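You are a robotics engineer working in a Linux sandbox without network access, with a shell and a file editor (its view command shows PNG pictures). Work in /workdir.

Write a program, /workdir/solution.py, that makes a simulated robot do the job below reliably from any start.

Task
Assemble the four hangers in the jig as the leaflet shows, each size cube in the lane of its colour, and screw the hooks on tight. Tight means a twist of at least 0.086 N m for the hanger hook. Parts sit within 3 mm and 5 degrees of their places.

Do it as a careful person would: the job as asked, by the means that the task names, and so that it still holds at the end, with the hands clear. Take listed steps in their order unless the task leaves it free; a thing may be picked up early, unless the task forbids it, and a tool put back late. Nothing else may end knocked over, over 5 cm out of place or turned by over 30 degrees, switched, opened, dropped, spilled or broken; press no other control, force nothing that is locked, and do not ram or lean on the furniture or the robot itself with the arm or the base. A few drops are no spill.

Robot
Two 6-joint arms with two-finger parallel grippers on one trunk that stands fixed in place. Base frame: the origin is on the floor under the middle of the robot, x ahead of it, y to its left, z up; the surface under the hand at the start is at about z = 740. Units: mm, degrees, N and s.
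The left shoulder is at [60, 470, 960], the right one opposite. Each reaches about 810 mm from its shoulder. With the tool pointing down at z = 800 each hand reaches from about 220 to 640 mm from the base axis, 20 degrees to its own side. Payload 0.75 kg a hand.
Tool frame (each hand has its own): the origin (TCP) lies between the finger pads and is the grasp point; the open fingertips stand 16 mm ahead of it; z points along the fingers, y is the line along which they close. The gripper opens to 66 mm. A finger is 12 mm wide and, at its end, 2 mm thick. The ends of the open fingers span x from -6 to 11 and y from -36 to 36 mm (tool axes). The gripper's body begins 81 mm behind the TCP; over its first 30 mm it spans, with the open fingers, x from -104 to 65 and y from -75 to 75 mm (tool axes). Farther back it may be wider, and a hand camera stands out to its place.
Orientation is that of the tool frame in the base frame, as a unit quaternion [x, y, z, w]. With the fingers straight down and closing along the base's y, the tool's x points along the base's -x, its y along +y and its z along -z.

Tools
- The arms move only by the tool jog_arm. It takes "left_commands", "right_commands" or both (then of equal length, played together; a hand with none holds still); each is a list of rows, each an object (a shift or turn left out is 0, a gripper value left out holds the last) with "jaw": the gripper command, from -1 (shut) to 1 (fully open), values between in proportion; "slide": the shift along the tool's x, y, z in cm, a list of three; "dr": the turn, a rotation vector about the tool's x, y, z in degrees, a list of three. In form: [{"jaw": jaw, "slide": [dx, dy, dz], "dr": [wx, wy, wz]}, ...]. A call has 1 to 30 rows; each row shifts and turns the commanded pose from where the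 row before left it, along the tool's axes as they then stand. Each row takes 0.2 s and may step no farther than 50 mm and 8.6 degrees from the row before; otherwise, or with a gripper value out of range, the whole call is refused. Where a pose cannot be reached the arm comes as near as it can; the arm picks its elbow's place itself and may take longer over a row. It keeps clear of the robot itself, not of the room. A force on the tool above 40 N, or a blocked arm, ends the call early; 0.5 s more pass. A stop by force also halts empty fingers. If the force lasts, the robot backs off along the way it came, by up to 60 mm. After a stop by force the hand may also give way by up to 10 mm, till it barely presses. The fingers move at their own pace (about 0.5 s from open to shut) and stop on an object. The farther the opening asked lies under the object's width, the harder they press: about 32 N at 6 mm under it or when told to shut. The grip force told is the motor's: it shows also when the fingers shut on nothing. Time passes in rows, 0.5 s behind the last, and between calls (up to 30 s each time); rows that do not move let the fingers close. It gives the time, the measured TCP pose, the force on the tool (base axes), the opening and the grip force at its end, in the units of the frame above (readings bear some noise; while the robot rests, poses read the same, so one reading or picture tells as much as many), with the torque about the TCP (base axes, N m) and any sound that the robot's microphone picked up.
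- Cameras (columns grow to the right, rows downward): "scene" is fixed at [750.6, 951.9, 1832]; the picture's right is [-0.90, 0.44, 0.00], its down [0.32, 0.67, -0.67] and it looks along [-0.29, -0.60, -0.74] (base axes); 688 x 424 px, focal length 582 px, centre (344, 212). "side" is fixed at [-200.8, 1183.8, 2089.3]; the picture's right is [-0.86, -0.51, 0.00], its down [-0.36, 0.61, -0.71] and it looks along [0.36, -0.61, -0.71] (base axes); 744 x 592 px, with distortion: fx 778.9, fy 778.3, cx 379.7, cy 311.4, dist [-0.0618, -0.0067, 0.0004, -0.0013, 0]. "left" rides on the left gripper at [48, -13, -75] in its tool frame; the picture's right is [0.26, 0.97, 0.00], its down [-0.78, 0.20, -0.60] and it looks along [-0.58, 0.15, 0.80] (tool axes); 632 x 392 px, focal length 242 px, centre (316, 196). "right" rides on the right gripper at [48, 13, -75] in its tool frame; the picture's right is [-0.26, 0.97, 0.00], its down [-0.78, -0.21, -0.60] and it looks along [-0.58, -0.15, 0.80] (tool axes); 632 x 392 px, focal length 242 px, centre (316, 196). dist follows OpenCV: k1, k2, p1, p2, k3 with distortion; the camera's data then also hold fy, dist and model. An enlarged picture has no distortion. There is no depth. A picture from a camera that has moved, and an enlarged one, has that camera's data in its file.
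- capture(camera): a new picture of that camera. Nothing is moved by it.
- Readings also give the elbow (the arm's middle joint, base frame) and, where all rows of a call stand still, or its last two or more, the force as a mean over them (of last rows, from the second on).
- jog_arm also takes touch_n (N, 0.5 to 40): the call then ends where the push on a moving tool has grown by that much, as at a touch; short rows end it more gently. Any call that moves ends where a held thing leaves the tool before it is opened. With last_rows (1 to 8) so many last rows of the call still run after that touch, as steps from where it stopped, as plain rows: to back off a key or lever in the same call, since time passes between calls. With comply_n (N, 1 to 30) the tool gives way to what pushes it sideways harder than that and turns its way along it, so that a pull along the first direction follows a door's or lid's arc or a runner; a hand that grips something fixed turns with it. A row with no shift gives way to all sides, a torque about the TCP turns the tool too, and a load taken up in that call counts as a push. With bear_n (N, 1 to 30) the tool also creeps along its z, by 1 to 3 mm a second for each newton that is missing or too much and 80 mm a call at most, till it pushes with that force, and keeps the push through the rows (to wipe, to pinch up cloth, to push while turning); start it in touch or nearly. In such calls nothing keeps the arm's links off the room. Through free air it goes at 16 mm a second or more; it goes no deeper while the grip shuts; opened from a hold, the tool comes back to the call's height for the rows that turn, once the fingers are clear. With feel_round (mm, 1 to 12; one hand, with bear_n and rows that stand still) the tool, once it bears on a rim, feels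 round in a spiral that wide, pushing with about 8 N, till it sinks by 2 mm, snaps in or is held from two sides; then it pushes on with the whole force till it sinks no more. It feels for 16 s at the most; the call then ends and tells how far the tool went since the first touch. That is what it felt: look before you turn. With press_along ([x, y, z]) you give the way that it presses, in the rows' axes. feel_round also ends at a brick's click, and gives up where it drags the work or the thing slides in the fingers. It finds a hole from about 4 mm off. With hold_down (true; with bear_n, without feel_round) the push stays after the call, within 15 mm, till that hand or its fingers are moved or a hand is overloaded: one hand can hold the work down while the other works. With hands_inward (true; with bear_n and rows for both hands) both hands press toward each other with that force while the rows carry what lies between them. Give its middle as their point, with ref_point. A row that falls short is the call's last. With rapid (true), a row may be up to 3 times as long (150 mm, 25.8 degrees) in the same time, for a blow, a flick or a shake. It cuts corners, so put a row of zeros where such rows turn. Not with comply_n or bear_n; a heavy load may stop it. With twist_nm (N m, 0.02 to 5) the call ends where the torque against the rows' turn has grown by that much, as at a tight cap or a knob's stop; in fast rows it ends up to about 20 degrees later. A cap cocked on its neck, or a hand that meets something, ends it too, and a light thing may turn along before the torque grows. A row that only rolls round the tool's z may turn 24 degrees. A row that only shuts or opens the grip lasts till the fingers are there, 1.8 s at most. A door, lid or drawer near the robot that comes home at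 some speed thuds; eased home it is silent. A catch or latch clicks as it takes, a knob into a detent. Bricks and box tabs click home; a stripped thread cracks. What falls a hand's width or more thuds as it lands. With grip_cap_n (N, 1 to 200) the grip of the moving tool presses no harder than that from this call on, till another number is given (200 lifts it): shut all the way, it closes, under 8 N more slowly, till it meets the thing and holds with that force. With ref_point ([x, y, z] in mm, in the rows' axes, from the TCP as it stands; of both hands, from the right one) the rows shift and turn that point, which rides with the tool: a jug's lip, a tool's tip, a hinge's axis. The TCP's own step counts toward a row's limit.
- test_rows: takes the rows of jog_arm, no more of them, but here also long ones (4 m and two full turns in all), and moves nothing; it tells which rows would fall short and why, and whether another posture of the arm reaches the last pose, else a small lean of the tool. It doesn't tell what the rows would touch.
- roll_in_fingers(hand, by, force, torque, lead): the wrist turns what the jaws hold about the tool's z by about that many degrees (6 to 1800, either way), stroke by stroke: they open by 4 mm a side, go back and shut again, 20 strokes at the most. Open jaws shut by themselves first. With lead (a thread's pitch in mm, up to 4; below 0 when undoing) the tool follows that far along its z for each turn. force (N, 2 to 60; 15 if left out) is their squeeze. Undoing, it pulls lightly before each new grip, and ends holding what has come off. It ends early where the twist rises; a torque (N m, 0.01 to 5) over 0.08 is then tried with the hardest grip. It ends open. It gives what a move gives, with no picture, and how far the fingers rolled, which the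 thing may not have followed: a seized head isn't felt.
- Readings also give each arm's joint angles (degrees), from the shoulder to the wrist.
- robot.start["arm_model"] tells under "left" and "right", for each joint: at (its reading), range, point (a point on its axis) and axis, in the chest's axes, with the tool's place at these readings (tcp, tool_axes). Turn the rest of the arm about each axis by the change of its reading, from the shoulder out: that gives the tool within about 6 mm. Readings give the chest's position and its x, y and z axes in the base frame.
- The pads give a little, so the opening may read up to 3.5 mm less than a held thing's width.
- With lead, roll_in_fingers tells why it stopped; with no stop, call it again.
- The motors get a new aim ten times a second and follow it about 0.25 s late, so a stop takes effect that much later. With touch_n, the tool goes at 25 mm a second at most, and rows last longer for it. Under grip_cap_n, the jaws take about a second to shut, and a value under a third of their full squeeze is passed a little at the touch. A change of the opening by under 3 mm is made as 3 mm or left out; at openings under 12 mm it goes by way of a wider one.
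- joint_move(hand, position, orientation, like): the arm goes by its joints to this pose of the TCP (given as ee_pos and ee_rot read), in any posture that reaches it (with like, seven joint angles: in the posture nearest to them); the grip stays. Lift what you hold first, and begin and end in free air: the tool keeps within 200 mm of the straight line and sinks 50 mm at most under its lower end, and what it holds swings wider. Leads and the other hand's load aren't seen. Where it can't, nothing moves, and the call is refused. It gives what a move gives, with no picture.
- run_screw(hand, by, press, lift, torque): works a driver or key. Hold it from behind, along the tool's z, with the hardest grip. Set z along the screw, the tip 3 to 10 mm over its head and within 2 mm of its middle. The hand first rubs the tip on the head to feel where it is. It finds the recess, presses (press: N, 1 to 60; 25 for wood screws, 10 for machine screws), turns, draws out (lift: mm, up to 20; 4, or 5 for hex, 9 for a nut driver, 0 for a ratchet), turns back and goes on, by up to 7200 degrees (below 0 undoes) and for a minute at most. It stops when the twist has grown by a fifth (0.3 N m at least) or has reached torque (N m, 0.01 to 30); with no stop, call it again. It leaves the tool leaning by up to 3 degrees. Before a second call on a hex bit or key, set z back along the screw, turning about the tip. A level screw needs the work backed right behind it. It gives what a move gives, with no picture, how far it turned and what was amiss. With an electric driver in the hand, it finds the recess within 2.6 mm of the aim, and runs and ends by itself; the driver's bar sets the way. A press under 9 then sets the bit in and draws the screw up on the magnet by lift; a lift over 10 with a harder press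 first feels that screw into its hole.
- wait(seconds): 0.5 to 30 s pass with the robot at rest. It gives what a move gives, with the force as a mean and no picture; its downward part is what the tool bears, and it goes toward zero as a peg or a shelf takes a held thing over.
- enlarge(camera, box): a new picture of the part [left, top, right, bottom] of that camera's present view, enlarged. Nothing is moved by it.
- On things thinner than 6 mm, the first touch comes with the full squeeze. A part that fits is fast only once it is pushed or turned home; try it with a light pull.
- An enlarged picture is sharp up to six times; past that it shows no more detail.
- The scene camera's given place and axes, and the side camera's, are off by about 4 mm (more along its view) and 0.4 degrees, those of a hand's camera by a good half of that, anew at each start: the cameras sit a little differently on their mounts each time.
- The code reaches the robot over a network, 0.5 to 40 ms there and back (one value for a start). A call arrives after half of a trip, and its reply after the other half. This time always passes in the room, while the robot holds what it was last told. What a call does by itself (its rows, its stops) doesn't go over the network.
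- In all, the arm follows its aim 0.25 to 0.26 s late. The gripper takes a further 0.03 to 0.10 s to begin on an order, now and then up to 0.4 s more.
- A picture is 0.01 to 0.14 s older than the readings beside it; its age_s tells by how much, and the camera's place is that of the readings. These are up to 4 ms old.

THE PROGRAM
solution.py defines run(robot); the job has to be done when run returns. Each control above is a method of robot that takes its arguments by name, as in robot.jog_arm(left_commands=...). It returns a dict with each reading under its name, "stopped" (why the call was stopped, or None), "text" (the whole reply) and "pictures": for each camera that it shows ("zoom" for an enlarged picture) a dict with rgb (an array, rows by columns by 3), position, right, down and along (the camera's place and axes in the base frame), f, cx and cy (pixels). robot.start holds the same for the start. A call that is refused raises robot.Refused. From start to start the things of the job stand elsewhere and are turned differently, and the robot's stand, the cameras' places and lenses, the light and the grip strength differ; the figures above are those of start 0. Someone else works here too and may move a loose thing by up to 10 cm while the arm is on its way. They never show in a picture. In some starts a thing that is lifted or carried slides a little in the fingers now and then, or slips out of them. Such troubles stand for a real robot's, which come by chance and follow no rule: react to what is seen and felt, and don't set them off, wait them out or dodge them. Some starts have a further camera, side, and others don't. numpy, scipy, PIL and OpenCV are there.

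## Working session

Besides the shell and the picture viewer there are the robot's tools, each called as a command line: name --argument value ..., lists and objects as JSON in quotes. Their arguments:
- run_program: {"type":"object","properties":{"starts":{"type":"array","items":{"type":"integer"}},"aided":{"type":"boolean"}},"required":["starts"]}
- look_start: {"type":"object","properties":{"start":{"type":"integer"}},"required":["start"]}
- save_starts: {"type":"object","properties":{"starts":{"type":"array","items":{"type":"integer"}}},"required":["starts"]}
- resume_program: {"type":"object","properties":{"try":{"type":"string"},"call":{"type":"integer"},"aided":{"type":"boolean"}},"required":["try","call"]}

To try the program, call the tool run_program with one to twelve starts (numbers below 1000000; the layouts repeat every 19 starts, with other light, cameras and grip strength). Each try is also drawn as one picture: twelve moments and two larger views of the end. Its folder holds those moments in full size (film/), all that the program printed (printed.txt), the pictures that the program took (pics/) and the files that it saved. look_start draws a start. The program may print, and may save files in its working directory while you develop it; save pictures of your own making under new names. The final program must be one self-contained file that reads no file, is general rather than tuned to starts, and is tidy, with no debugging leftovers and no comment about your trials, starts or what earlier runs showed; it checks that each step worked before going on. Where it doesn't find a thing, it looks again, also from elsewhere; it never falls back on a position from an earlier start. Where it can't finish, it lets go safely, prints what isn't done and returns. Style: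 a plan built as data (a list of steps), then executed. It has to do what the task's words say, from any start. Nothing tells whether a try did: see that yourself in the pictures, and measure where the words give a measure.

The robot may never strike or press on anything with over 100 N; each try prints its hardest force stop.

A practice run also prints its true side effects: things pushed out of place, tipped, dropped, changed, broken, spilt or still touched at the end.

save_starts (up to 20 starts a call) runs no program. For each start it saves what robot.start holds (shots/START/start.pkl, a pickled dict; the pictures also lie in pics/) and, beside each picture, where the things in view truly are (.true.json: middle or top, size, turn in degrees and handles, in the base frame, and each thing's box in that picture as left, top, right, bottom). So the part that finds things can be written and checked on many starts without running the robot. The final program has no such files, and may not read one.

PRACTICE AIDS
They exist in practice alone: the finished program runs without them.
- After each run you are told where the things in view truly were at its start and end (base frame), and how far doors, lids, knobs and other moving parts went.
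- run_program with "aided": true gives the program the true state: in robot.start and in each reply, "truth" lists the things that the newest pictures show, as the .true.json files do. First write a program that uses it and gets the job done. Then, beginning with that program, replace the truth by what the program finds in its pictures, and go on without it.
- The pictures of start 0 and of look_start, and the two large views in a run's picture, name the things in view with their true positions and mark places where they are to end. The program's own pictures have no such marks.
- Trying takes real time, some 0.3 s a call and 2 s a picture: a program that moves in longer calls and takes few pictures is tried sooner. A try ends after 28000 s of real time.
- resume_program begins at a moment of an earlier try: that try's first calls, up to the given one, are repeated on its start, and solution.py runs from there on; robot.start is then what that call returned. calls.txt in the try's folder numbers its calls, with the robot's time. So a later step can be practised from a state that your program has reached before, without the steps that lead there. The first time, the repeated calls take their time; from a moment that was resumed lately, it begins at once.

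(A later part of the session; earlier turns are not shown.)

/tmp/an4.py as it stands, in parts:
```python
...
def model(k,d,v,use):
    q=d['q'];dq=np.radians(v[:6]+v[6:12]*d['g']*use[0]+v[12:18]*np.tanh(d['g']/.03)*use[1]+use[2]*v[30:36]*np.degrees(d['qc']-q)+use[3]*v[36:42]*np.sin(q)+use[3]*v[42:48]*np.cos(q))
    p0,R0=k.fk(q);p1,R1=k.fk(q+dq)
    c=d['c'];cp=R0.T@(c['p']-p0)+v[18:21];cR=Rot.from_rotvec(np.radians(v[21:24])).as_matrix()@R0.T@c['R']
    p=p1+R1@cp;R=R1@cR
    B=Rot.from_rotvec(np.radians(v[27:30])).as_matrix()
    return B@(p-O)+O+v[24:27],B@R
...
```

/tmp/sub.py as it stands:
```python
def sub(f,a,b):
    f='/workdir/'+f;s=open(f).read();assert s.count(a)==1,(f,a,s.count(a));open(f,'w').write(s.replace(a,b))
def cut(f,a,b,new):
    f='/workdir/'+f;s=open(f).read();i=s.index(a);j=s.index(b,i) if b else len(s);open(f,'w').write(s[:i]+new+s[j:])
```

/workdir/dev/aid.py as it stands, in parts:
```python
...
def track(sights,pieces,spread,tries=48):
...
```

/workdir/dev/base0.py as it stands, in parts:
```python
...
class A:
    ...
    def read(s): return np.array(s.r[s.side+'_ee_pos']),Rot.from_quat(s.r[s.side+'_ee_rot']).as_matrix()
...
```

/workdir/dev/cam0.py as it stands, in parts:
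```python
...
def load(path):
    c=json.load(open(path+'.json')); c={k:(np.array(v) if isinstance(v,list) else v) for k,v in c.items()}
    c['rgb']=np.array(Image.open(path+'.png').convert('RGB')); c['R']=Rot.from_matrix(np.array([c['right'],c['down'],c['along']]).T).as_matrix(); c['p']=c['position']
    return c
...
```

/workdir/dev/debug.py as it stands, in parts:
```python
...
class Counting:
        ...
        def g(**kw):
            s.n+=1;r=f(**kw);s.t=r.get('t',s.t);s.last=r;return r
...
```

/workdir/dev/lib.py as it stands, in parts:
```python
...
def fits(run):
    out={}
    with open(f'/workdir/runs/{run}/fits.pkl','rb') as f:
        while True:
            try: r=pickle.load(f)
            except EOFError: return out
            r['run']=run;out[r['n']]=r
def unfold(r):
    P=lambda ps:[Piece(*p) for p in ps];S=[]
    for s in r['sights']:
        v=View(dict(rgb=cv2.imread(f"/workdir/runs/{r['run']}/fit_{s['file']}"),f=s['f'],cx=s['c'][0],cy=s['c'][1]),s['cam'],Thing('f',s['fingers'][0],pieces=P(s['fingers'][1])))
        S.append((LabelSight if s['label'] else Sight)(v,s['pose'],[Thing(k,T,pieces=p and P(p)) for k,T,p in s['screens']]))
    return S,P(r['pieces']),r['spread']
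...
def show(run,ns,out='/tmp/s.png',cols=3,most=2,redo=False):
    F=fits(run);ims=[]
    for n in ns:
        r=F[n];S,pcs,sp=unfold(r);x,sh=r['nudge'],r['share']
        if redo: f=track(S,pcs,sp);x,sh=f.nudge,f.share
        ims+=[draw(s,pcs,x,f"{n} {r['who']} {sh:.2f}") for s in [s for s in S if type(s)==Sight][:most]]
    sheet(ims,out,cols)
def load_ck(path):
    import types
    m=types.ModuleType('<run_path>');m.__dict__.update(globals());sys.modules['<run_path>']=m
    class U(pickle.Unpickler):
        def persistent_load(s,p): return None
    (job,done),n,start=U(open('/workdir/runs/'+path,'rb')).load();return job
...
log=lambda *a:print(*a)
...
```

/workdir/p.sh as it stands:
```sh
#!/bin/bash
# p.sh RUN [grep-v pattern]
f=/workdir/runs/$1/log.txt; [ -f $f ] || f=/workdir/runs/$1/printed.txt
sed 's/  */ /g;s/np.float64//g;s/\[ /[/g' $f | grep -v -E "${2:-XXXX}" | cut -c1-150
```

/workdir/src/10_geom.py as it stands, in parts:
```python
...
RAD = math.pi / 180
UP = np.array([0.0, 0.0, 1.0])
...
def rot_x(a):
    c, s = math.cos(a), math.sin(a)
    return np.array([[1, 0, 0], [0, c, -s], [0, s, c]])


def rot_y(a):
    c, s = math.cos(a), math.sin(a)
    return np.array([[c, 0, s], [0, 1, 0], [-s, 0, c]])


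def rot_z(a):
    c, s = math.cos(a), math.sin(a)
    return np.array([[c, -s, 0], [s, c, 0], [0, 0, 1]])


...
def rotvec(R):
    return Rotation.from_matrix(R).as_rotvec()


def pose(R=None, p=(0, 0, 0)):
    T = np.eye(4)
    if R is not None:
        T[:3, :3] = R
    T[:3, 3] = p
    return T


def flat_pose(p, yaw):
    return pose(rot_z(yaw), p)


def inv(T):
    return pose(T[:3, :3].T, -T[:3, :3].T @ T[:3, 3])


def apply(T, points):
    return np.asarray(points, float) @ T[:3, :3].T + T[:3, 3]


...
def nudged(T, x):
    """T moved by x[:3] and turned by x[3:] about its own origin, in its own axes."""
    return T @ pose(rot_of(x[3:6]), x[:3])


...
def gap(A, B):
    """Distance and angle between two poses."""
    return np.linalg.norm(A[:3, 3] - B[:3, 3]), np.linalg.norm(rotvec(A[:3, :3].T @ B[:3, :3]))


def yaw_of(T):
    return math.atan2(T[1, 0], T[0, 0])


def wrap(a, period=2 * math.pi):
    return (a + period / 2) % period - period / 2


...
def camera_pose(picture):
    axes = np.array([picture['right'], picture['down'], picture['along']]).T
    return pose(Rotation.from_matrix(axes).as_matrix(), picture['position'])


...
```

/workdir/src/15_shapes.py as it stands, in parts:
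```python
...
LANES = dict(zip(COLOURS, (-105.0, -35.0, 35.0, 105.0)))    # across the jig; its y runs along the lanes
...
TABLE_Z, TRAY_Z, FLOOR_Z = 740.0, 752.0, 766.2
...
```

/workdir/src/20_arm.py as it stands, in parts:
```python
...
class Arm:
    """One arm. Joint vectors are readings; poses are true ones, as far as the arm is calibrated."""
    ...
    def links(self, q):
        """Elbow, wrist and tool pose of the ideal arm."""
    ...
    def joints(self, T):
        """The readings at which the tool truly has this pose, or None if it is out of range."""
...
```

```bash
cd /workdir; ./p.sh 032_start2 'spot|tighten|stroke' | awk '$1>245 && $1<372' | cut -c1-110;  ./p.sh 032_start2 'spot|tighten|stroke' | awk '$1>700 && $1<1000' | cut -c1-110 | grep -v "measure hook"
```

```text
 255 184 f122 measure yoke [0.94 0.18 -0.98] [-0.04 0.11 -0.33] 0.74 391
 258 187 f123 measure yoke [0.12 0.79 0.21] [-0.05 0.02 0.01] 0.69 363
 261 192 f127 hold yoke [0.18 -0.19 0.34] [0.61 0.96 0.08] 0.69 0.69 312 13.1 
 272 196 f131 hold yoke [0.03 -0.48 0.15] [0.56 0.96 0.26] 0.75 0.75 303 13.1 
 274 198 f132 stud [0.94 3.83 -0.51] [0.32 0.57 0. ] 0.83 140 1
 276 201 f136 hold yoke [0.18 -0.04 0.22] [0.72 0.81 0.28] 0.72 0.72 307 13.1 
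 280 205 f136 peck [0. 0.] [0.1 -0.14 -7.16] [-0.4 -0.1 0.6]
 283 208 f136 down 4.6 [-0.34 0.95 6.77] [-2.8 -1.3 3.2]
 285 209 f136 down -3 [-0.85 1.86 3.73] [-4.9 -5. 6.6]
 286 210 f136 down -3 [-0.67 1.93 3.73] [-5.3 -1.6 9. ]
 286 211 f136 down -3 [-0.7 1.97 3.76] [-2.5 -0.7 10.6]
 286 213 f140 hold yoke [0.93 1.38 0.72] [1.61 -0.19 0.25] 0.71 0.71 283 13.1 
 286 213 f140 STUCK yoke [-0.9 1.14 4.28] [1.59 -1.57 0.42]
 289 215 f140 down -2.5 [1.34 1.05 4.93] [-5.6 -9. 4.7]
 290 216 f140 down -3 [1.22 1.16 4.81] [-4.6 -6.8 5.8]
 290 217 f140 down -3 [1.34 1.31 4.74] [-5.2 -6.6 7. ]
 290 219 f144 hold yoke [0.53 2.22 1.47] [3.13 -0.23 0.98] 0.71 0.73 270 13.1 SLID
 290 219 f144 STUCK yoke [-1.21 2.55 5.47] [2.14 -0.89 0.49]
 293 221 f144 down -3 [1.63 2.18 4.86] [1.9 4.7 0.5]
 294 222 f144 down -3 [1.22 2.07 4.3 ] [-2.7 -5.7 6.1]
 295 223 f144 down -3 [1.19 2.13 4.16] [-3.1 -3.2 8.3]
 295 225 f148 hold yoke [1.11 3.13 2.27] [4.69 -0.36 0.07] 0.57 0.68 291 13.1 SLID
 295 225 f148 STUCK yoke [-1.44 2.59 4.92] [2.3 -0.35 0.71]
 297 227 f148 down -3 [1.69 1.62 4.76] [-5.4 -8.4 5.1]
 298 228 f148 down -3 [1.68 1.54 4.51] [-2. -0.6 11.5]
 299 229 f148 down -3 [1.59 1.61 4.6 ] [-3.8 -6.2 6.5]
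 299 231 f153 hold yoke [0.31 4.26 3.29] [5.57 -0.54 1.78] 0.57 0.71 264 13.4 SLID
 299 231 f153 STUCK yoke [-1.67 3.3 5.54] [1.71 -1.36 0.57]
 302 233 f153 down -3 [1.43 1. 4.64] [3. 6.3 0. ]
 302 234 f153 down -3 [1.34 1.41 4.45] [-1.3 -0.8 6.9]
 303 235 f153 down -3 [1.35 1.44 4.45] [-2.2 -1.9 7.8]
 303 237 f158 hold yoke [1.35 4.94 3.77] [6.47 -0.44 -0.13] 0.57 0.67 305 13.1 SLID
 303 237 f158 STUCK yoke [-0.79 2.41 4.86] [1.45 0.66 0.49]
 306 239 f158 down -3 [2.4 1.68 3.88] [-5.2 -7.9 5. ]
 307 240 f158 down -3 [2.54 1.92 3.63] [-7. -9.2 6.5]
 308 241 f158 down -3 [2.51 1.78 3.61] [-2.4 -2.3 1.9]
 308 243 f163 hold yoke [1.56 7.67 5.91] [10.8 -0.71 0.08] 0.38 0.65 332 13.1 SLID
 308 243 f163 STUCK yoke [-1.37 4.45 5.35] [2.53 -0.6 0.66]
 310 245 f163 down 0.4 [2.15 0.23 5.65] [3.7 6.3 0.3]
 311 246 f163 down -3 [1.87 0.79 4.99] [-2. -4. 6.9]
 312 247 f163 down -3 [1.85 0.87 5. ] [-0.8 -1.2 5.8]
 312 249 f168 hold yoke [0.87 6.32 5.34] [10.32 -0.3 0.62] 0.53 0.68 292 13.1 SLID
 312 249 f168 TROUBLE yoke_red the yoke stops short of its place
 325 255 f173 hold yoke [0.92 5.77 5.17] [9.92 -0.25 0.36] 0.43 0.66 364 13.1 SLID
 330 260 f173 down 5.4 [0.29 0.65 6.88] [-1.3 -0.4 0.4]
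 331 261 f173 down -3 [0.45 0.31 -0.38] [-1.3 -1.3 2. ]
 335 264 f173 yoke red: right from [490.35 -322.63 752.13] to [479.08 51.02 778.2 ] tilt 45 45 cost 2.22
 338 268 f174 measure yoke [0.4 -0.29 -0.94] [0.05 -0.05 -0.09] 0.75 384
 340 271 f175 measure yoke [-0.12 0.58 0.09] [-0.06 0.05 -0. ] 0.69 345
 344 276 f179 hold yoke [0.21 0.03 0.16] [0.51 0.93 -0.03] 0.68 0.68 310 13.1 
 355 280 f183 hold yoke [0.12 -0.04 -0.04] [0.55 0.91 0.18] 0.73 0.74 304 13.1 
 357 282 f184 stud [1.46 3.03 0.17] [0.04 0.06 -0. ] 0.8 162 1
 358 285 f188 hold yoke [0.21 -0. -0.05] [0.46 0.81 0.14] 0.72 0.72 307 13.1 
 362 288 f188 peck [0. 0.] [0.13 0.27 -6.33] [0. -0.4 -0.1]
 366 291 f188 down 1.4 [-0.04 0.53 2.01] [0. 0.8 1. ]
 367 292 f188 down -3 [-0.16 0.58 -0.01] [-1.8 -2.2 4. ]
 370 297 f189 measure yoke [0.25 0.03 0.09] [0.03 0.49 0. ] 0.73 352
 370 297 f189 yoke yellow: right from [434.49 -323.84 752.09] to [479.61 -19.88 778.2 ] tilt 20 20 cost 1.58
 701 547 f316 hold cube [-0.46 0.44 1.21] [0.14 0.75 -0.26] 0.62 0.62 197 15.4 
 704 550 f316 peck [0. 0.] [-0.17 0.23 -5.07] [0.8 -0.6 0.4]
 705 551 f316 down 6.9 [-0.81 1.46 6.59] [1.4 -1. 0.9]
 706 552 f316 down -3 [0.06 -0.8 -1.41] [0.6 0. 6.8]
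 707 553 f316 down -5.4 [0.65 -0.96 -1.49] [0.8 1.1 9.1]
 711 557 f317 measure cube [0.98 -0.24 -0.9 ] [1.04 1.37 0.32] 0.85 138
 711 557 f317 hook red: right from [354.93 -294.15 752.01] to [479.08 51.02 852.2 ] tilt 30 30 cost 1.75
 728 570 f323 hold hook [0.17 -1.01 -0.83] [0.21 -0.13 0.39] 0.78 0.78 637 12.2 
 742 574 f327 hold hook [0.19 -0.88 0.41] [-0.11 -0.08 0.41] 0.75 0.76 648 12.2 
 745 576 f328 stud [0.56 -0.25 -0.04] [-0.09 0.15 -0. ] 0.61 35 1
 746 579 f332 hold hook [0.27 -0.87 0.58] [-0.14 -0.19 0.3 ] 0.74 0.74 643 12.2 
 751 584 f332 peck [2.8 0. ] [2.05 1.27 0.18] [0.2 0.8 4.4]
 754 588 f332 peck [0. 0.] [-0.26 1.18 -0.06] [-3.2 -2.9 6.4]
 756 591 f332 peck [0. -0.25] [0.7 1. 0.19] [0. 0.5 5.3]
 760 595 f332 peck [0. -0.25] [-0.09 2.36 0.38] [-1. 0.7 4.8]
 762 598 f332 peck [0. -0.25] [-0.22 0.09 0.07] [-2.2 -2.5 4.8]
 765 601 f332 peck [0.25 -0.5 ] [-0.14 0.66 0.23] [-3.2 -4.2 6.9]
 770 607 f332 peck [0.25 -0.75] [-0.72 1.57 0.32] [-2. -1.5 5.2]
 772 610 f332 peck [0.25 -0.75] [-0.26 2.37 0.22] [0. 2.3 9.3]
 777 616 f332 peck [0.25 -0.75] [0.08 2.01 0.13] [-0.7 1. 5. ]
 782 622 f332 peck [0.25 -0.75] [0.15 2.11 0. ] [1.2 4.2 5.6]
 784 625 f332 peck [0.25 -0.75] [0.16 -0.03 0.16] [-0.5 0.5 4.5]
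 787 628 f332 peck [0.25 -1. ] [-0.45 -0.31 0.49] [-1.4 0.4 5.4]
 792 634 f332 peck [0.5 -1. ] [0.31 1.69 0.21] [-0.7 -0.4 5.4]
 796 640 f332 peck [0.5 -1. ] [0.19 0.21 0.09] [-2.4 -2.9 4.9]
 799 643 f332 peck [0.5 -1. ] [-0.07 0.39 0.14] [0.4 1.7 5.4]
 803 648 f332 peck [0.5 -1.25] [0.3 0.58 0.31] [0.5 1.1 3.5]
 803 648 f332 TROUBLE hook_red the hook does not go on
 818 655 f336 hold hook [0.35 -1.04 -0.95] [0.09 -0.32 0.41] 0.77 0.77 638 12.2 
 823 660 f336 down 6.8 [-0.45 0.02 7.22] [-1.4 -0.2 0.8]
 824 661 f336 down -3 [0.65 0.77 -1.26] [-2.5 -1.7 3. ]
 825 662 f336 down -5.3 [0.74 0.7 -1.29] [-0.7 -0.6 10.2]
 830 665 f336 hook red: right from [354.94 -361.81 752.02] to [479.08 51.02 852.2 ] tilt 30 30 cost 1.75
 842 679 f342 hold hook [-0.21 -1.03 -0.43] [-0.04 -0.25 0.01] 0.76 0.75 639 12.2 
 857 683 f346 hold hook [-0.17 -0.89 0.59] [-0.25 -0.38 -0.01] 0.77 0.77 645 12.2 
 859 685 f347 stud [0.26 -0.1 -0.07] [0.35 0.35 -0. ] 0.56 58 1
 861 688 f351 hold hook [-0.13 -0.89 0.63] [-0.24 -0.47 0.04] 0.76 0.75 644 12.2 
 866 693 f351 peck [2.8 0. ] [1.52 2.94 0.07] [0.9 0.8 6.9]
 869 697 f351 peck [0. 0.] [0.03 1.74 0.09] [-0.8 0.3 6.1]
 874 703 f351 peck [0. 0.] [-0.25 3.92 0.06] [0.6 2.9 9.6]
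 878 708 f351 peck [0. 0.] [0.02 2.52 0.33] [-0.3 0.6 4.3]
 881 712 f351 peck [0. 0.] [-0.46 2.7 0.26] [-0.9 0.5 5.8]
 884 715 f351 peck [0. 0.] [0.08 2.02 0.41] [-0.5 0.3 4.5]
 886 718 f351 peck [0. 0.] [0.23 3.04 0.05] [0.4 2.3 8.1]
 889 721 f351 peck [0. 0.] [1.13 2.1 0.17] [-1.5 -0.9 6.7]
 891 724 f351 peck [0. 0.] [-1.14 0.45 0.08] [-2.4 -3.7 5.2]
 894 727 f351 peck [0. 0.] [-0.23 2.68 0.1 ] [0.1 -0.6 6.5]
 898 733 f351 peck [0. 0.] [0.01 2.04 -0.11] [0.6 0.7 5.8]
 903 739 f351 peck [0. 0.] [-0.3 2.53 0.13] [1. 1.1 5.8]
 906 742 f351 peck [0. 0.] [-0.25 -0.13 -0.04] [-3.7 -4.1 5.9]
 910 748 f351 peck [0.5 0. ] [0.26 3.24 0.37] [0.4 1.6 9.2]
 913 751 f351 peck [0.5 0. ] [0.58 2.45 0.17] [-0.7 0. 7.4]
 915 754 f351 peck [0.5 0. ] [0.19 3.97 -0.07] [1.3 2.9 9.8]
 915 754 f351 TROUBLE hook_red the hook does not go on
 930 761 f355 hold hook [0.08 -0.95 -0.57] [0.07 -0.74 5.4 ] 0.76 0.76 644 12.2 
 936 766 f355 down 5.8 [0.01 0.6 6.72] [-1. -0.3 0.7]
 937 767 f355 down -3 [0.78 0.44 -0.56] [-3.1 -1.3 5.4]
 942 770 f355 hook red: right from [370.85 -295.12 752.02] to [479.08 51.02 852.2 ] tilt 30 30 cost 1.75
 954 784 f361 hold hook [-0.26 -1.08 -0.63] [-0.2 -0.5 0.26] 0.77 0.77 638 12.2 
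 968 788 f365 hold hook [-0.28 -0.92 0.71] [-0.46 -0.23 0.3 ] 0.76 0.76 647 12.2 
 970 790 f366 stud [-1.24 3.14 0.44] [-0.44 -0.16 0. ] 0.78 61 1
 972 793 f370 hold hook [-0.24 -0.89 0.9 ] [-0.49 -0.21 0.42] 0.75 0.75 647 12.2 
 977 798 f370 peck [2.8 0. ] [2.33 0.32 -0.22] [0.6 1.5 2.9]
 981 802 f370 peck [0. 0.] [-0.66 -0.16 -3.66] [-2.2 -4.5 2.4]
 982 803 f370 down -3.9 [0.08 0.46 -0.02] [-0.5 1.3 5.2]
 986 808 f371 fork 0.12 36 35 8
 998 813 f372 hook there True
```

```bash
cd /workdir; ./p.sh 032_start3 'tighten' | awk '$1>605 && $1<645' | cut -c1-120; ./p.sh 032_start3  | awk '$1>850 && $1<1075' | cut -c1-110; cat > /tmp/a.py <<'EOF'
exec(open('/workdir/dev/lib.py').read())
F=fits('032_start3')
ns=[n for n in range(262,275) if F[n]['who']=='measure'][:3]
print(ns)
show('032_start3',ns,cols=3,most=1)
EOF
python3 /tmp/a.py
```

```text
 607 448 f262 peck [0. 0.] [0.24 0.38 -5.2 ] [1.8 -0.3 1.2]
 609 449 f262 down 6.8 [0.19 -0.01 8.18] [0.5 -0.1 0.4]
 610 450 f262 down -3 [0.68 -0.93 0.3 ] [0. 0.3 4.9]
 614 454 f263 measure cube [0.72 -0.79 -0.41] [-0.14 -1.13 0.63] 0.9 138
 614 454 f263 cube red: left from [308.16 446.36 748.01] to [362.18 -25.64 844.2 ] tilt 5 5 cost 1.52
 622 458 f264 measure cube [-1.17 1.44 -0.12] [-0.03 0. -0.02] 0.46 147
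 627 463 f267 spot cube red [308.4 447.46 748. ] 264.61158640217036 [-0. -0. 1.]
 627 463 f267 TROUBLE cube_red the cube was not where it had been
 627 464 f267 cube red: left from [306.94 447.53 748.01] to [362.18 -25.64 844.2 ] tilt 5 5 cost 1.52
 630 467 f268 measure cube [0.12 0.29 0.14] [-0.05 0.02 -0.1 ] 0.45 147
 635 472 f271 spot cube red [308.43 447.75 748. ] 263.6189320757985 False
 638 475 f274 spot cube red [308.72 448.41 748. ] 269.8597701541148 [-0. -0. 1.]
 638 475 f274 TROUBLE cube_red the cube was not where it had been
 638 476 f274 cube red: left from [307.31 448.44 748.01] to [362.18 -25.64 844.2 ] tilt 5 5 cost 1.52
 643 479 f275 measure cube [-0.48 -0.43 -0. ] [-0.04 0.01 -0.09] 0.45 147
 853 627 f312 hold hook [-0.27 0.17 0.57] [0.01 0.39 0.04] 0.77 0.78 657 12.2 
 857 631 f313 stud [0.59 -2.45 -0.73] [-0.1 -0.01 0. ] 0.84 63 2
 859 634 f317 hold hook [-0.29 0.18 0.61] [0. 0.45 0.05] 0.77 0.78 655 12.2 
 862 637 f317 peck [0.04 2.8 ] [3.51 3.42 -0.14] [0.9 1.2 7.2]
 865 641 f317 peck [0. 0.] [0.32 -0.19 -3.62] [-1. -1.4 5.6]
 866 642 f317 down -4.0 [2.32 0. 0.05] [1.2 0.7 8.3]
 871 647 f318 measure hook [-0.64 -0.13 2.54] [-0.36 0.09 0.32] 0.74 504
 871 647 f318 fork 0.06 30 25 17
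 882 652 f319 measure hook [-1.88 2.2 0.52] [-0.66 -0.2 0.77] 0.76 384
 882 652 f319 hook there True
 986 716 f319 stroke 13 True 112 -0.01 5.4 [0.7 0.3 0.8]
 993 720 f319 stroke 14 True 114 0.0 5.1 [0.4 0.9 0.3]
 1001 724 f319 stroke 15 True 114 0.01 4.8 [0.4 -0.4 -0.7]
 1009 729 f319 stroke 16 True 113 -0.05 4.5 [-0.2 -0.3 -2. ]
 1014 732 f319 turns 8.202777765049673 twist -0.05249063025824579
 1014 732 f319 TROUBLE screw_green the hook does not get tight
 1014 733 f319 fork 0.06 30 25 -89
 1016 737 f320 measure hook [1.21 -0.29 -0.99] [-0.13 0.09 -4.68] 0.61 532
 1016 737 f320 hook there True
 1024 743 f320 stroke 0 False 78 -0.03 4.8 [-2. -1.2 -0.3]
 1025 744 f320 tighten 85 0.02 5.1
 1026 745 f320 tighten 91 0.08 5.8
 1028 746 f320 tighten 97 0.15 6.7
 1030 747 f320 tighten 104 0.28 7.4
 1033 749 f320 turns 0.4738929147979654 twist 0.28092261485464426
 1033 749 f320 hook yellow: right from [352.5 -434.89 752.01] to [432.83 -27.61 852.2 ] tilt 10 10 cost 1.52
 1039 753 f321 measure hook [0.11 2.51 0.16] [0.27 0.12 1.86] 0.66 505
 1042 756 f322 measure hook [-0.02 -0.2 0.44] [-0.27 -0.03 -0.6 ] 0.76 596
 1048 764 f326 hold hook [-0.63 0.14 0.19] [-0.12 0.73 0.94] 0.76 0.76 607 12.2 
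 1059 768 f330 hold hook [-0.61 0.13 -0.11] [-0.07 0.52 0.6 ] 0.76 0.76 602 12.2 
 1064 772 f331 stud [-0.14 -2.12 -1.34] [-0.53 -0.04 0. ] 0.76 83 2
 1066 775 f335 hold hook [-0.72 0.1 0. ] [-0.18 0.81 1.13] 0.76 0.77 603 12.2 
 1071 780 f335 peck [0.04 2.8 ] [1.4 2.76 0.31] [0.6 0.9 4.7]
 1074 785 f335 peck [0. 0.] [0.76 0.83 -3.24] [1.7 1.7 7.7]
[263, 264, 268]
```

View /tmp/s.png

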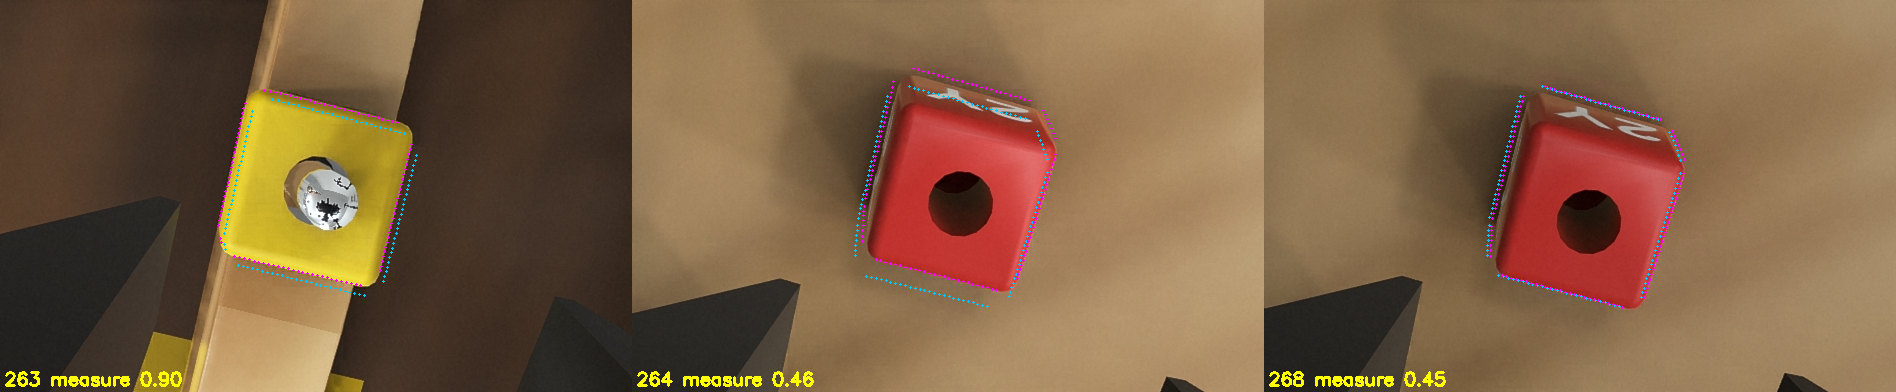

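```bash
cd /workdir; ls runs/032_start3/pics | head -5; ls runs/032_start3/pics | wc -l; cat runs/032_start3/pics/$(ls runs/032_start3/pics | grep json | sed -n 12p) | head -c 900; echo; head -12 runs/032_start3/calls.txt | cut -c1-150; ls runs/032_start3 | grep -v -E "fit_|ck_"; du -sh runs; df -h /workdir | tail -1; head -c 700 shots/3/pics/*scene.true.json 2>/dev/null || ls shots/3
```

```text
000_left.json
000_left.png
000_right.json
000_right.png
000_scene.json
492
{"position": [465.3, -174.1, 1025.5], "right": [-0.8973, 0.3696, 0.2411], "down": [0.4226, 0.5624, 0.7107], "along": [0.1271, 0.7396, -0.6609], "f": 242.0, "cx": 316.0, "cy": 196.0, "age_s": 0.041}
1 2.0 s jog_arm
2 2.7 s joint_move
3 7.2 s jog_arm
4 7.9 s joint_move
5 11.7 s jog_arm
6 11.7 s capture
7 17.4 s jog_arm
8 17.4 s capture
9 21.1 s jog_arm
10 21.1 s capture
11 24.4 s jog_arm
12 24.4 s capture
calls.txt
film
film.png
fits.pkl
log.txt
moves.txt
pics
printed.txt
scouts.pkl
solution.py
3.3G	runs
/dev/vda        252G  5.0G   77G   7% /
{"time_s": 0.0, "things": [{"name": "hanger jig", "centre": [465.0, -20.0, 771.0], "size": [270.0, 256.0, 38.0], "yaw": -90.0, "tilt": 0, "foot_top_z": [752.0, 790.0], "box": [240, 117, 383, 214]}, {"name": "hanger bar", "centre": [435.0, 283.0, 799.0], "size": [250.0, 14.0, 94.0], "yaw": -90.0, "tilt": 0, "foot_top_z": [752.0, 846.0], "box": [265, 218, 312, 325]}, {"name": "hanger yoke", "centre": [435.0, -323.0, 781.0], "size": [250.0, 14.0, 58.0], "yaw": -90.0, "tilt": 0, "foot_top_z": [752.0, 810.0], "box": [344, 73, 367, 122]}, {"name": "red size cube", "centre": [299.0, 451.0, 748.0], "size": [16.0, 16.0, 16.0], "yaw": -131.0, "tilt": 0, "foot_top_z": [740.0, 756.0], "box": [340, 357, 
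```

```bash
cd /workdir; ls runs/032_start3/pics | sed -n '9,16p'; cat > dev/obs.py <<'EOF'
exec(open('/workdir/dev/lib.py').read())
def extract(run):
    start=int(run.split('start')[1]);truth=json.load(open(f'/workdir/shots/{start%19}/pics/'+[f for f in os.listdir(f'/workdir/shots/{start%19}/pics') if 'scene.true' in f][0]))['things']
    job=load_ck(run+'/ck_calibrate.pkl');arms=job.cell.arms;ncal=pickle.load(open(f'/workdir/runs/{run}/fits.pkl','rb'))
    pics=[]
    for f in sorted(glob.glob(f'/workdir/runs/{run}/pics/*.json')):
        if 'true' in f: continue
        c=json.load(open(f));pics.append((int(os.path.basename(f).split('_')[0]),os.path.basename(f),c))
    F=fits(run);out=[]
    for n,r in F.items():
        if r['who'] not in('measure','measure_empty_jig','measure_stud','measure_lane') or r['share']<0.55: continue
        if r['who']=='measure_empty_jig' and len(r['sights'])<2: continue
        S,pcs,sp=unfold(r);f=track(S,pcs,sp)
        if f.agreeing<30: continue
        T=nudged(S[0].pose,f.nudge);obs=[]
        views=list({id(s['file']) and s['file']:(s,k) for k,s in enumerate(r['sights'])}.values())
        for s,k in views:
            cand=[c for m,name,c in pics if m<=r['call']+1 and abs(c['f']-s['f'])<0.06 and abs(c['cx']-s['c'][0])<0.06 and abs(c['cy']-s['c'][1])<0.06 and np.linalg.norm(c['position']-s['cam'][:3,3])<90]
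            if not cand: continue
            cam=camera_pose(cand[-1]);best=None
            for arm in arms:
                e=arm.errors;arm.errors=np.zeros(15);lim=arm.limits;arm.limits=lim+[-1,1];q=arm.joints(cam@inv(arm.mount));
                d=1e9 if q is None else gap(inv(s['fingers'][0])@s['cam'],arm.mount)[1]
                arm.errors=e;arm.limits=lim
                if best is None or d<best[0]: best=(d,arm.side,q)
            if best[0]<0.1: obs.append((best[1],best[2],inv(s['cam'])@T))
        if not obs: continue
        allc=np.concatenate([p.corners for p in pcs])
        kind={4:'jig',7:'bar',15:'yoke',1:'cube',11:'hook',2:'stud'}[len(pcs)]
        out.append(dict(n=n,call=r['call'],who=r['who'],kind=kind,side=obs[0][0],qs=[o[1] for o in obs],rel=[o[2] for o in obs],T=T,weight=f.weight,share=f.share))
    for a in arms: a.robot=None;a.whole_view=None
    pickle.dump(dict(obs=out,truth=truth,arms=[dict(a.__dict__) for a in arms]),open(f'/tmp/obs_{run}.pkl','wb'));print(run,len(out))
for run in sys.argv[1:]: extract(run)
EOF
python3 dev/obs.py 032_start0 032_start2 032_start3 & python3 dev/obs.py 032_start5 032_start6 032_start9 029_start13; wait
```

```text
007_right.json
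007_right.png
010_right.json
010_right.png
012_right.json
012_right.png
015_right.json
015_right.png
032_start5 31
032_start6 8
032_start9 17
029_start13 41
032_start0 33
032_start2 43
032_start3 31
```

```bash
cd /workdir; python3 - <<'EOF'
exec(open('/tmp/sub.py').read())
sub('dev/obs.py',"pics=[]","pics={}")
sub('dev/obs.py',"pics.append((int(os.path.basename(f).split('_')[0]),os.path.basename(f),c))","pics[cv2.imread(f[:-4]+'png')[100:104,100:140,::-1].tobytes()]=c")
cut('dev/obs.py',"            cand=[c for","            if not cand","            cand=[pics.get(S[k].view.rgb[100:104,100:140].astype(np.uint8).tobytes())]\n")
sub('dev/obs.py',"if not cand:","if not cand[0]:")
EOF
python3 dev/obs.py 032_start0 032_start2 032_start3 & python3 dev/obs.py 032_start5 032_start6 032_start9 029_start13; wait
```

```text
032_start5 76
032_start6 19
032_start9 35
032_start0 80
032_start2 94
032_start3 81Traceback (most recent call last):
  File "/workdir/dev/obs.py", line 33, in <module>
    for run in sys.argv[1:]: extract(run)
                             ~~~~~~~^^^^^
  File "/workdir/dev/obs.py", line 29, in extract
    kind={4:'jig',7:'bar',15:'yoke',1:'cube',11:'hook',2:'stud'}[len(pcs)]
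         ~~~~~~~~~~~~~~~~~~~~~~~~~~~~~~~~~~~~~~~~~~~~~~~~~~~~~~~^^^^^^^^^^
KeyError: 3
```

```bash
cd /workdir; cat > dev/model.py <<'EOF'
exec(open('/workdir/dev/lib.py').read())
def dataset(run):
    D=pickle.load(open(f'/tmp/obs_{run}.pkl','rb'));tr=D['truth'];arms={}
    for d in D['arms']: a=Arm.__new__(Arm);a.__dict__.update(d);arms[a.side]=a
    j=[t for t in tr if 'jig' in t['name']][0];first=D['obs'][0]['T']
    yaw=yaw_of(first)+wrap(j['yaw']*RAD+math.pi/2-yaw_of(first),math.pi);jig=flat_pose((*j['centre'][:2],FLOOR_Z),yaw)
    P={k:[np.r_[t['centre'][:2],t['centre'][2] if k=='cube' else 752] for t in tr if k in t['name']] for k in('bar','yoke','hook','cube')}
    P['hook'].append(min(P['hook'],key=lambda p:p[1])-(0,68,0));P['stud']=[];P['jig']=[]
    swung=any('jig grip' in l for l in open(f'/workdir/runs/{run}/log.txt'))
    H=dict(bar=0,yoke=12,cube=78,hook=90.5,stud=94);out=[]
    for o in D['obs']:
        k=o['kind'];e=dict(o);pr=np.diag(np.r_[[20,20,20],[0.3*RAD]*2,5*RAD]**-2.)
        if k=='jig':
            if swung and o['call']>45 or o['who']=='measure_lane': continue
            floor=np.diag(np.r_[np.full(3,0.3),np.full(3,0.04*RAD)]**2);e['W']=np.linalg.cholesky(np.linalg.inv(np.linalg.inv(o['weight'])+floor)).T;e['true']=jig;e['tag']='cal';out.append(e);continue
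        cands=[(p,0.4,'rack') for p in P[k]]+([] if swung else [(apply(jig,(x,0,H[k])),0.9,'lane') for x in LANES.values()])
        if not cands: continue
        p,sd,tag=min(cands,key=lambda c:np.linalg.norm(c[0]-o['T'][:3,3]))
        if np.linalg.norm(p-o['T'][:3,3])>14 or tag=='lane' and k=='hook': continue
        C=np.linalg.inv(o['weight']+pr)[:3,:3]*2+np.diag([sd,sd,0.7])**2;R=o['T'][:3,:3]
        e['W']=np.linalg.cholesky(np.linalg.inv(R@C@R.T)).T;e['true']=p;e['tag']=tag+' '+k;out.append(e)
    return arms,out
def feats(arm,q):
    s1,s2=math.sin(q[1]+arm.bend),math.sin(q[1]+q[2]);base=rot_z(arm.sense*q[0]);fore=base@rot_y(q[1]+q[2]);z=arm.links(q)[2][:3,2]
    t=np.cross(z,-UP);ax5=(fore@rot_z(arm.sense*q[3]))[:,1]
    return s1,s2,t@base[:,1],arm.sense*t@fore[:,2],t@ax5
GROUPS=dict(zero=np.full(6,3*RAD),sh=np.array([2,2,10.]),mp=np.full(3,2.5),mr=np.full(3,.25*RAD),grav=np.full(7,2*RAD),gain=np.full(6,.02),tilt=np.full(2,1*RAD),ln=np.full(3,3.),ax=np.full(5,.5*RAD))
def split(x,names):
    p={k:np.zeros(len(v)) for k,v in GROUPS.items()};i=0
    for k in names: n=len(GROUPS[k]);p[k]=x[i:i+n]*GROUPS[k];i+=n
    return p
Q0=np.array([0,20,90,0,60,0])*RAD
def cam(arm,q,p,f):
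    s1,s2,h,t4,t5=f;g=p['grav']
    q=q+p['zero']+p['gain']*(q-Q0)+np.array([0,g[0]*s1+g[1]*s2+g[2]*h,g[3]*s2+g[4]*h,g[5]*t4,g[6]*t5,0]);a=p['ax']
    base=rot_x(p['tilt'][0])@rot_y(p['tilt'][1])@rot_z(arm.sense*q[0])@rot_x(a[0])
    el=arm.shoulder+p['sh']+base@rot_y(q[1]+arm.bend)[:,2]*(arm.upper+p['ln'][0])
    fore=base@rot_y(q[1])@rot_x(a[1])@rot_z(a[2])@rot_y(q[2]);w=el+fore[:,2]*(arm.fore+p['ln'][1])
    R=fore@rot_z(arm.sense*q[3])@rot_x(a[3])@rot_y(q[4])@rot_x(a[4])@rot_z(arm.sense*q[5])
    return pose(R,w+R[:,2]*(arm.hand+p['ln'][2]))@nudged(arm.mount,np.r_[p['mp'],p['mr']])
def raw(arm,o,p,dj):
    if 'f' not in o: o['f']=[feats(arm,q) for q in o['qs']]
    Ts=[cam(arm,q,p,f)@rel for q,f,rel in zip(o['qs'],o['f'],o['rel'])]
    if o['tag']=='cal':
        m=inv(Ts[0])@nudged(o['true'],np.r_[dj[:2],0,0,0,dj[2]*RAD]);return np.r_[m[:3,3],rotvec(m[:3,:3])]
    return np.mean([T[:3,3] for T in Ts],0)-o['true']
def fit(arm,obs,names,mean=None):
    n=sum(len(GROUPS[k]) for k in names)
    def P(x):
        p=split(x[3:],names)
        for k,v in (mean or {}).items(): p[k]=p[k]+v
        return p
    def res(x): p=P(x);return np.concatenate([o['W']@raw(arm,o,p,x[:3]*.3) for o in obs]+[x])
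    r=least_squares(res,np.zeros(3+n),loss='soft_l1',f_scale=2.5,max_nfev=25);return P(r.x),r.cost,r.x[:3]*.3
RUNS=['032_start0','032_start2','032_start3','032_start5','032_start9']
if __name__=='__main__':
  base=['zero','sh','mp','mr']
  for run in RUNS[int(sys.argv[1])::2]:
    arms,obs=dataset(run)
    for side,arm in arms.items():
        ob=[o for o in obs if o['side']==side];s=f'{run[4:]} {side[0]} n{len(ob)} '
        for extra in([],['grav'],['gain'],['tilt'],['ln'],['ax'],['grav','gain']):
            p,c,_=fit(arm,ob,base+extra);s+=f"{'+'.join(extra) or 'base'} {c:.0f} | "
            if extra==['grav']: g=p['grav']/RAD
            if extra==['gain']: ga=p['gain']*100
        print(s,'\n    grav',g,'gain',ga,flush=True)
EOF
time (python3 dev/model.py 0 > /tmp/m0 & python3 dev/model.py 1 > /tmp/m1; wait); cat /tmp/m0 /tmp/m1
```

```text
start0 l n36 base 85 | grav 81 | gain 79 | tilt 82 | ln 85 | ax 79 | grav+gain 74 |  
    grav [-0.26  0.29 -0.1  -0.31 -0.01 -0.29 -0.11] gain [-0.32 -0.48 -0.15 -0.08 -0.29 -0.14]
start0 r n35 base 93 | grav 88 | gain 92 | tilt 91 | ln 92 | ax 89 | grav+gain 86 |  
    grav [-0.13 -0.34 -0.36 -0.01  0.22 -0.08 -0.12] gain [-0.19 -0.11 -0.01  0.06 -0.03 -0.02]
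start3 l n32 base 101 | grav 91 | gain 93 | tilt 97 | ln 100 | ax 99 | grav+gain 88 |  
    grav [-0.29  0.82  0.05 -0.13 -0.01  0.19 -0.22] gain [ 0.1  -0.45 -0.38 -0.63 -0.3  -0.09]
start3 r n33 base 73 | grav 64 | gain 68 | tilt 69 | ln 68 | ax 72 | grav+gain 63 |  
    grav [-0.36 -0.4  -0.26  0.06  0.13  0.09  0.08] gain [-0.04 -0.2   0.19 -0.06  0.05 -0.02]
start9 l n23 base 74 | grav 68 | gain 64 | tilt 71 | ln 66 | ax 67 | grav+gain 58 |  
    grav [-0.17 -0.13  0.01 -0.48 -0.28 -0.01  0.19] gain [ 0.04  0.45  0.81 -0.01  0.43  0.11]
start9 r n8 base 32 | grav 31 | gain 30 | tilt 32 | ln 31 | ax 29 | grav+gain 28 |  
    grav [ 0.26 -1.4  -0.01  0.8  -0.01 -0.14  0.03] gain [0.73 0.81 0.27 0.06 0.1  0.05]
start2 l n33 base 68 | grav 59 | gain 61 | tilt 55 | ln 68 | ax 62 | grav+gain 56 |  
    grav [-0.43  0.17 -0.22  0.02  0.06 -0.17  0.05] gain [-0.02 -0.5  -0.07  0.17  0.16  0.06]
start2 r n42 base 70 | grav 67 | gain 65 | tilt 65 | ln 65 | ax 67 | grav+gain 59 |  
    grav [ 0.23  0.24  0.07 -0.16 -0.03 -0.08  0.01] gain [ 0.08  0.11 -0.32 -0.12 -0.26 -0.04]
start5 l n32 base 98 | grav 72 | gain 88 | tilt 68 | ln 97 | ax 90 | grav+gain 65 |  
    grav [-0.47  1.89  0.4  -1.02 -0.39 -0.17  0.01] gain [ 0.11 -0.74 -0.52 -0.13 -0.34 -0.01]
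start5 r n29 base 71 | grav 64 | gain 63 | tilt 61 | ln 66 | ax 69 | grav+gain 59 |  
    grav [-0.28 -0.01 -0.09 -0.13  0.06 -0.02 -0.49] gain [ 0.21 -0.13  0.02 -0.27  0.16 -0.14]
real	0m49.675s
user	1m28.715s
sys	0m0.127s
```

```bash
cd /workdir; cat > /tmp/b.py <<'EOF'
__name__='x';exec(open('/workdir/dev/model.py').read())
base=['zero','sh','mp','mr']
def rms(arm,ob,p,dj):
    s=''
    for tag in sorted({o['tag'] for o in ob}):
        r=np.array([raw(arm,o,p,dj)[:3] for o in ob if o['tag']==tag]);s+=f" {tag.replace(' ','_')} {np.sqrt((r[:,:2]**2).sum(1).mean()):.1f}/{np.sqrt((r[:,2]**2).mean()):.1f}"
    return s
for run in RUNS:
    arms,obs=dataset(run)
    for side,arm in arms.items():
        ob=[o for o in obs if o['side']==side]
        if len(ob)<12: continue
        e=arm.errors;p=split([],[]);p.update(zero=e[:6],sh=e[6:9],mp=e[9:12],mr=e[12:])
        print(run[4:],side[0],'used',rms(arm,ob,p,np.zeros(3)));print('     ',e[:6]/RAD,e[6:12],e[12:]/RAD)
        p,c,dj=fit(arm,ob,base);print('     all ',rms(arm,ob,p,dj));print('     ',p['zero']/RAD,np.r_[p['sh'],p['mp']],p['mr']/RAD)
EOF
python3 /tmp/b.py | sed 's/  */ /g;s/\[ /[/g'
```

```text
start0 l used cal 3.7/1.9 lane_bar 3.7/1.1 lane_cube 3.2/2.3 lane_stud 2.9/1.9 rack_bar 2.3/0.5 rack_cube 1.4/2.3
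 [-0.85 -0.35 -0.42 1.43 1.2 -2.67] [-0.02 -0.62 -3.38 0.48 -2.19 1.31] [-0.32 -0.32 -0.21]
 all cal 1.6/2.1 lane_bar 0.4/0.6 lane_cube 1.0/1.5 lane_stud 0.4/1.1 rack_bar 0.3/0.6 rack_cube 0.8/0.8
 [-0.44 -0.2 -0.44 1.45 1.26 -2.65] [1.04 0.4 -2.16 0.48 -1.59 -0.03] [-0.19 -0.25 -0.16]
start0 r used cal 4.4/1.7 lane_stud 5.0/1.1 lane_yoke 5.8/2.0 rack_hook 3.0/0.9 rack_yoke 3.0/1.2
 [-1.63 0.11 -0.11 4.38 -0.36 -2.91] [0.02 0.62 2.06 0.18 -1.96 5.87] [0.08 -0.16 -0.15]
 all cal 1.2/1.6 lane_stud 1.1/0.9 lane_yoke 1.9/1.9 rack_hook 0.4/0.8 rack_yoke 0.9/1.0
 [-1.39 -0.04 -0.12 4.47 -0.34 -2.51] [-2.67 -1.97 -0.04 0.41 -1.21 5.71] [0.03 -0.21 -0.18]
start2 l used cal 2.3/2.1 lane_bar 1.9/1.3 lane_cube 3.1/1.0 lane_stud 2.9/0.7 rack_bar 4.4/0.3 rack_cube 4.3/0.8
 [-0.03 -0.05 -0.22 1.47 -1.06 4.03] [-0.02 1.98 -0.07 -0.21 -0.73 -0.65] [-0.16 -0.05 -0.06]
 all cal 1.1/1.8 lane_bar 1.6/1.3 lane_cube 1.0/1.0 lane_stud 0.6/0.7 rack_bar 0.5/0.4 rack_cube 0.4/0.6
 [-0.5 0.05 -0.35 1.4 -1.08 3.96] [-6.04 0.9 0.03 -0.93 -0.23 -0.92] [0.03 -0.06 -0.07]
start2 r used cal 1.4/0.7 lane_cube 2.3/2.1 lane_stud 2.7/1.2 lane_yoke 4.0/3.2 rack_hook 2.4/0.7 rack_yoke 2.2/0.7
 [-0.77 0.1 0.44 1.88 -0.66 -1.26] [0.02 -1.98 3.65 -1.7 -0.14 0.41] [-0.07 0.04 0.04]
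 all cal 0.6/0.8 lane_cube 0.6/1.4 lane_stud 1.2/0.8 lane_yoke 2.6/3.1 rack_hook 0.3/0.3 rack_yoke 0.6/0.6
 [-0.54 0.14 0.34 1.91 -0.56 -0.83] [1.6 -2.58 1.9 -0.41 0.37 -2.22] [0.04 -0.06 -0.05]
start3 l used cal 7.8/2.4 lane_bar 8.0/1.1 lane_cube 6.6/2.0 lane_stud 7.0/2.1 rack_bar 10.0/2.0 rack_cube 8.7/3.1
 [2.12 0.08 -0.37 -3.91 -2.01 0.92] [-0.07 -1.3 -2.65 -1.62 -1.95 0.65] [0.09 -0.09 -0.06]
 all cal 2.0/2.5 lane_bar 0.8/0.4 lane_cube 1.4/1.0 lane_stud 0.5/1.2 rack_bar 0.3/0.6 rack_cube 0.4/0.9
 [1.33 0.31 -0.34 -3.88 -1.98 0.78] [-7.75 -0.83 0.42 -1.76 -1.64 -0.17] [0.2 -0.12 -0.07]
start3 r used cal 6.9/1.3 lane_stud 6.0/1.6 lane_yoke 7.4/2.2 rack_hook 4.1/0.5 rack_yoke 5.0/0.7
 [-0.48 0.23 -0.47 -0.95 1.68 -2.58] [0.07 1.3 -1.13 -0.46 -0.4 0.78] [-0.14 -0.07 -0.07]
 all cal 1.0/1.4 lane_stud 0.7/1.0 lane_yoke 2.4/1.7 rack_hook 0.2/0.6 rack_yoke 0.5/0.9
 [0.27 0.01 -0.32 -0.94 1.52 -2.48] [2.46 0.16 -1.62 0.34 -0.55 1.21] [-0.08 -0.01 -0.03]
start5 l used cal 6.6/4.6 lane_bar 6.6/1.5 lane_cube 6.6/1.6 lane_stud 6.9/1.3 rack_bar 8.5/2.9 rack_cube 9.1/3.1
 [0.09 0.47 0.26 -3.2 0.59 0.75] [0.01 0.4 1.9 0.48 -0.1 1.6 ] [0.01 0.04 0.01]
 all cal 4.7/4.2 lane_bar 0.8/0.5 lane_cube 1.1/0.2 lane_stud 0.5/0.9 rack_bar 0.3/1.4 rack_cube 0.7/1.5
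 [0.84 0.35 0.45 -3.11 0.51 0.7 ] [5.85 -2.4 3. 0.45 0.43 1.23] [0.23 -0.01 -0.02]
start5 r used cal 7.7/1.3 lane_stud 8.1/0.8 lane_yoke 9.4/1.2 rack_hook 10.0/0.9 rack_yoke 12.7/0.9
 [0.65 -0.62 0.32 1.69 -3.03 -0.7 ] [-0.01 -0.4 0.01 0.39 -1.71 3.37] [0.07 0.08 0.05]
 all cal 1.1/1.3 lane_stud 0.4/0.9 lane_yoke 1.6/1.0 rack_hook 0.4/0.6 rack_yoke 0.4/1.0
 [-0.63 -0.4 0.1 1.69 -2.95 -1. ] [-10.75 -1.38 -1.08 0.78 -1.32 1.31] [0.01 0.14 0.09]
start9 l used cal 4.6/1.9 lane_bar 8.7/1.3 rack_bar 5.5/1.6
 [-0.95 0.54 -0.62 0.79 2.86 0.41] [0.06 -0.32 2.38 0.7 0.9 -2.6 ] [0.12 -0.01 -0.02]
 all cal 1.2/2.2 lane_bar 3.2/1.3 rack_bar 1.1/1.0
 [-0.34 0.24 -0.54 0.83 2.74 0.69] [5.78 1.18 1.02 0.55 -0.33 -0.23] [0.02 -0.07 -0.06]
```

```bash
cd /workdir; cat > /tmp/b.py <<'EOF'
__name__='x';exec(open('/workdir/dev/model.py').read())
base=['zero','sh','mp','mr']
DS=[dataset(r) for r in RUNS]
def evaluate(names,label,**sp):
    old={k:GROUPS[k].copy() for k in sp}
    for k,v in sp.items(): GROUPS[k]=np.ones(len(GROUPS[k]))*v
    acc={}
    for arms,obs in DS:
        for side,arm in arms.items():
            ob=[o for o in obs if o['side']==side]
            if len(ob)<12: continue
            GROUPS['sh']=np.array([10,10,GROUPS['sh'][2]])
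            p,c,dj=fit(arm,[o for o in ob if o['tag']=='cal'],names)
            acc.setdefault('cost',[]).append([c,0,0])
            for o in ob:
                if o['tag']!='cal': acc.setdefault(side[0]+o['tag'],[]).append(raw(arm,o,p,dj))
    GROUPS.update(old)
    print(label,' '.join(f"{k.replace(' ','_')} {np.sqrt((np.array(v)[:,:2]**2).sum(1).mean()):.1f}/{np.sqrt((np.array(v)[:,2]**2).mean()):.1f}" for k,v in sorted(acc.items()) if len(v)>5),flush=True)
evaluate(base,'base')
evaluate(base+['tilt'],'tilt',tilt=.4*RAD)
evaluate(base+['grav'],'grav',grav=.3*RAD)
evaluate(base+['gain'],'gain',gain=.003)
evaluate(base+['tilt','grav','gain','ax'],'all',gain=.003,grav=.3*RAD,tilt=.4*RAD,ax=.1*RAD)
evaluate(base,'mp1',mp=1.2)
EOF
python3 /tmp/b.py | sed 's/  */ /g;s/\[ /[/g'
```

```text
base cost 41.6/0.0 llane_bar 1.7/1.3 llane_cube 1.8/1.8 llane_stud 1.4/1.5 lrack_bar 2.8/1.8 lrack_cube 3.2/2.4 rlane_stud 1.4/1.1 rlane_yoke 2.7/2.2 rrack_hook 4.0/0.9 rrack_yoke 4.0/1.2
tilt cost 39.0/0.0 llane_bar 1.6/1.3 llane_cube 1.6/2.0 llane_stud 1.3/1.7 lrack_bar 2.0/2.0 lrack_cube 2.1/2.7 rlane_stud 1.5/1.2 rlane_yoke 2.5/2.3 rrack_hook 2.0/1.9 rrack_yoke 2.2/2.7
grav cost 39.7/0.0 llane_bar 1.7/1.3 llane_cube 1.8/1.8 llane_stud 1.4/1.5 lrack_bar 2.9/1.9 lrack_cube 3.4/2.7 rlane_stud 1.5/1.1 rlane_yoke 2.8/2.3 rrack_hook 3.9/0.9 rrack_yoke 3.9/1.2
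gain cost 38.4/0.0 llane_bar 1.7/1.4 llane_cube 1.9/1.9 llane_stud 1.6/1.7 lrack_bar 3.0/2.1 lrack_cube 3.3/2.9 rlane_stud 1.5/1.1 rlane_yoke 2.7/2.3 rrack_hook 4.0/1.1 rrack_yoke 4.0/1.2
all cost 33.8/0.0 llane_bar 1.7/1.4 llane_cube 1.9/2.1 llane_stud 1.7/1.8 lrack_bar 2.5/2.3 lrack_cube 2.6/3.1 rlane_stud 1.7/1.1 rlane_yoke 2.6/2.4 rrack_hook 2.5/2.0 rrack_yoke 2.7/2.8
mp1 cost 43.1/0.0 llane_bar 1.6/1.3 llane_cube 1.7/1.8 llane_stud 1.3/1.5 lrack_bar 2.8/1.7 lrack_cube 3.2/2.3 rlane_stud 1.4/1.2 rlane_yoke 2.8/2.2 rrack_hook 3.9/1.0 rrack_yoke 3.9/1.2
```

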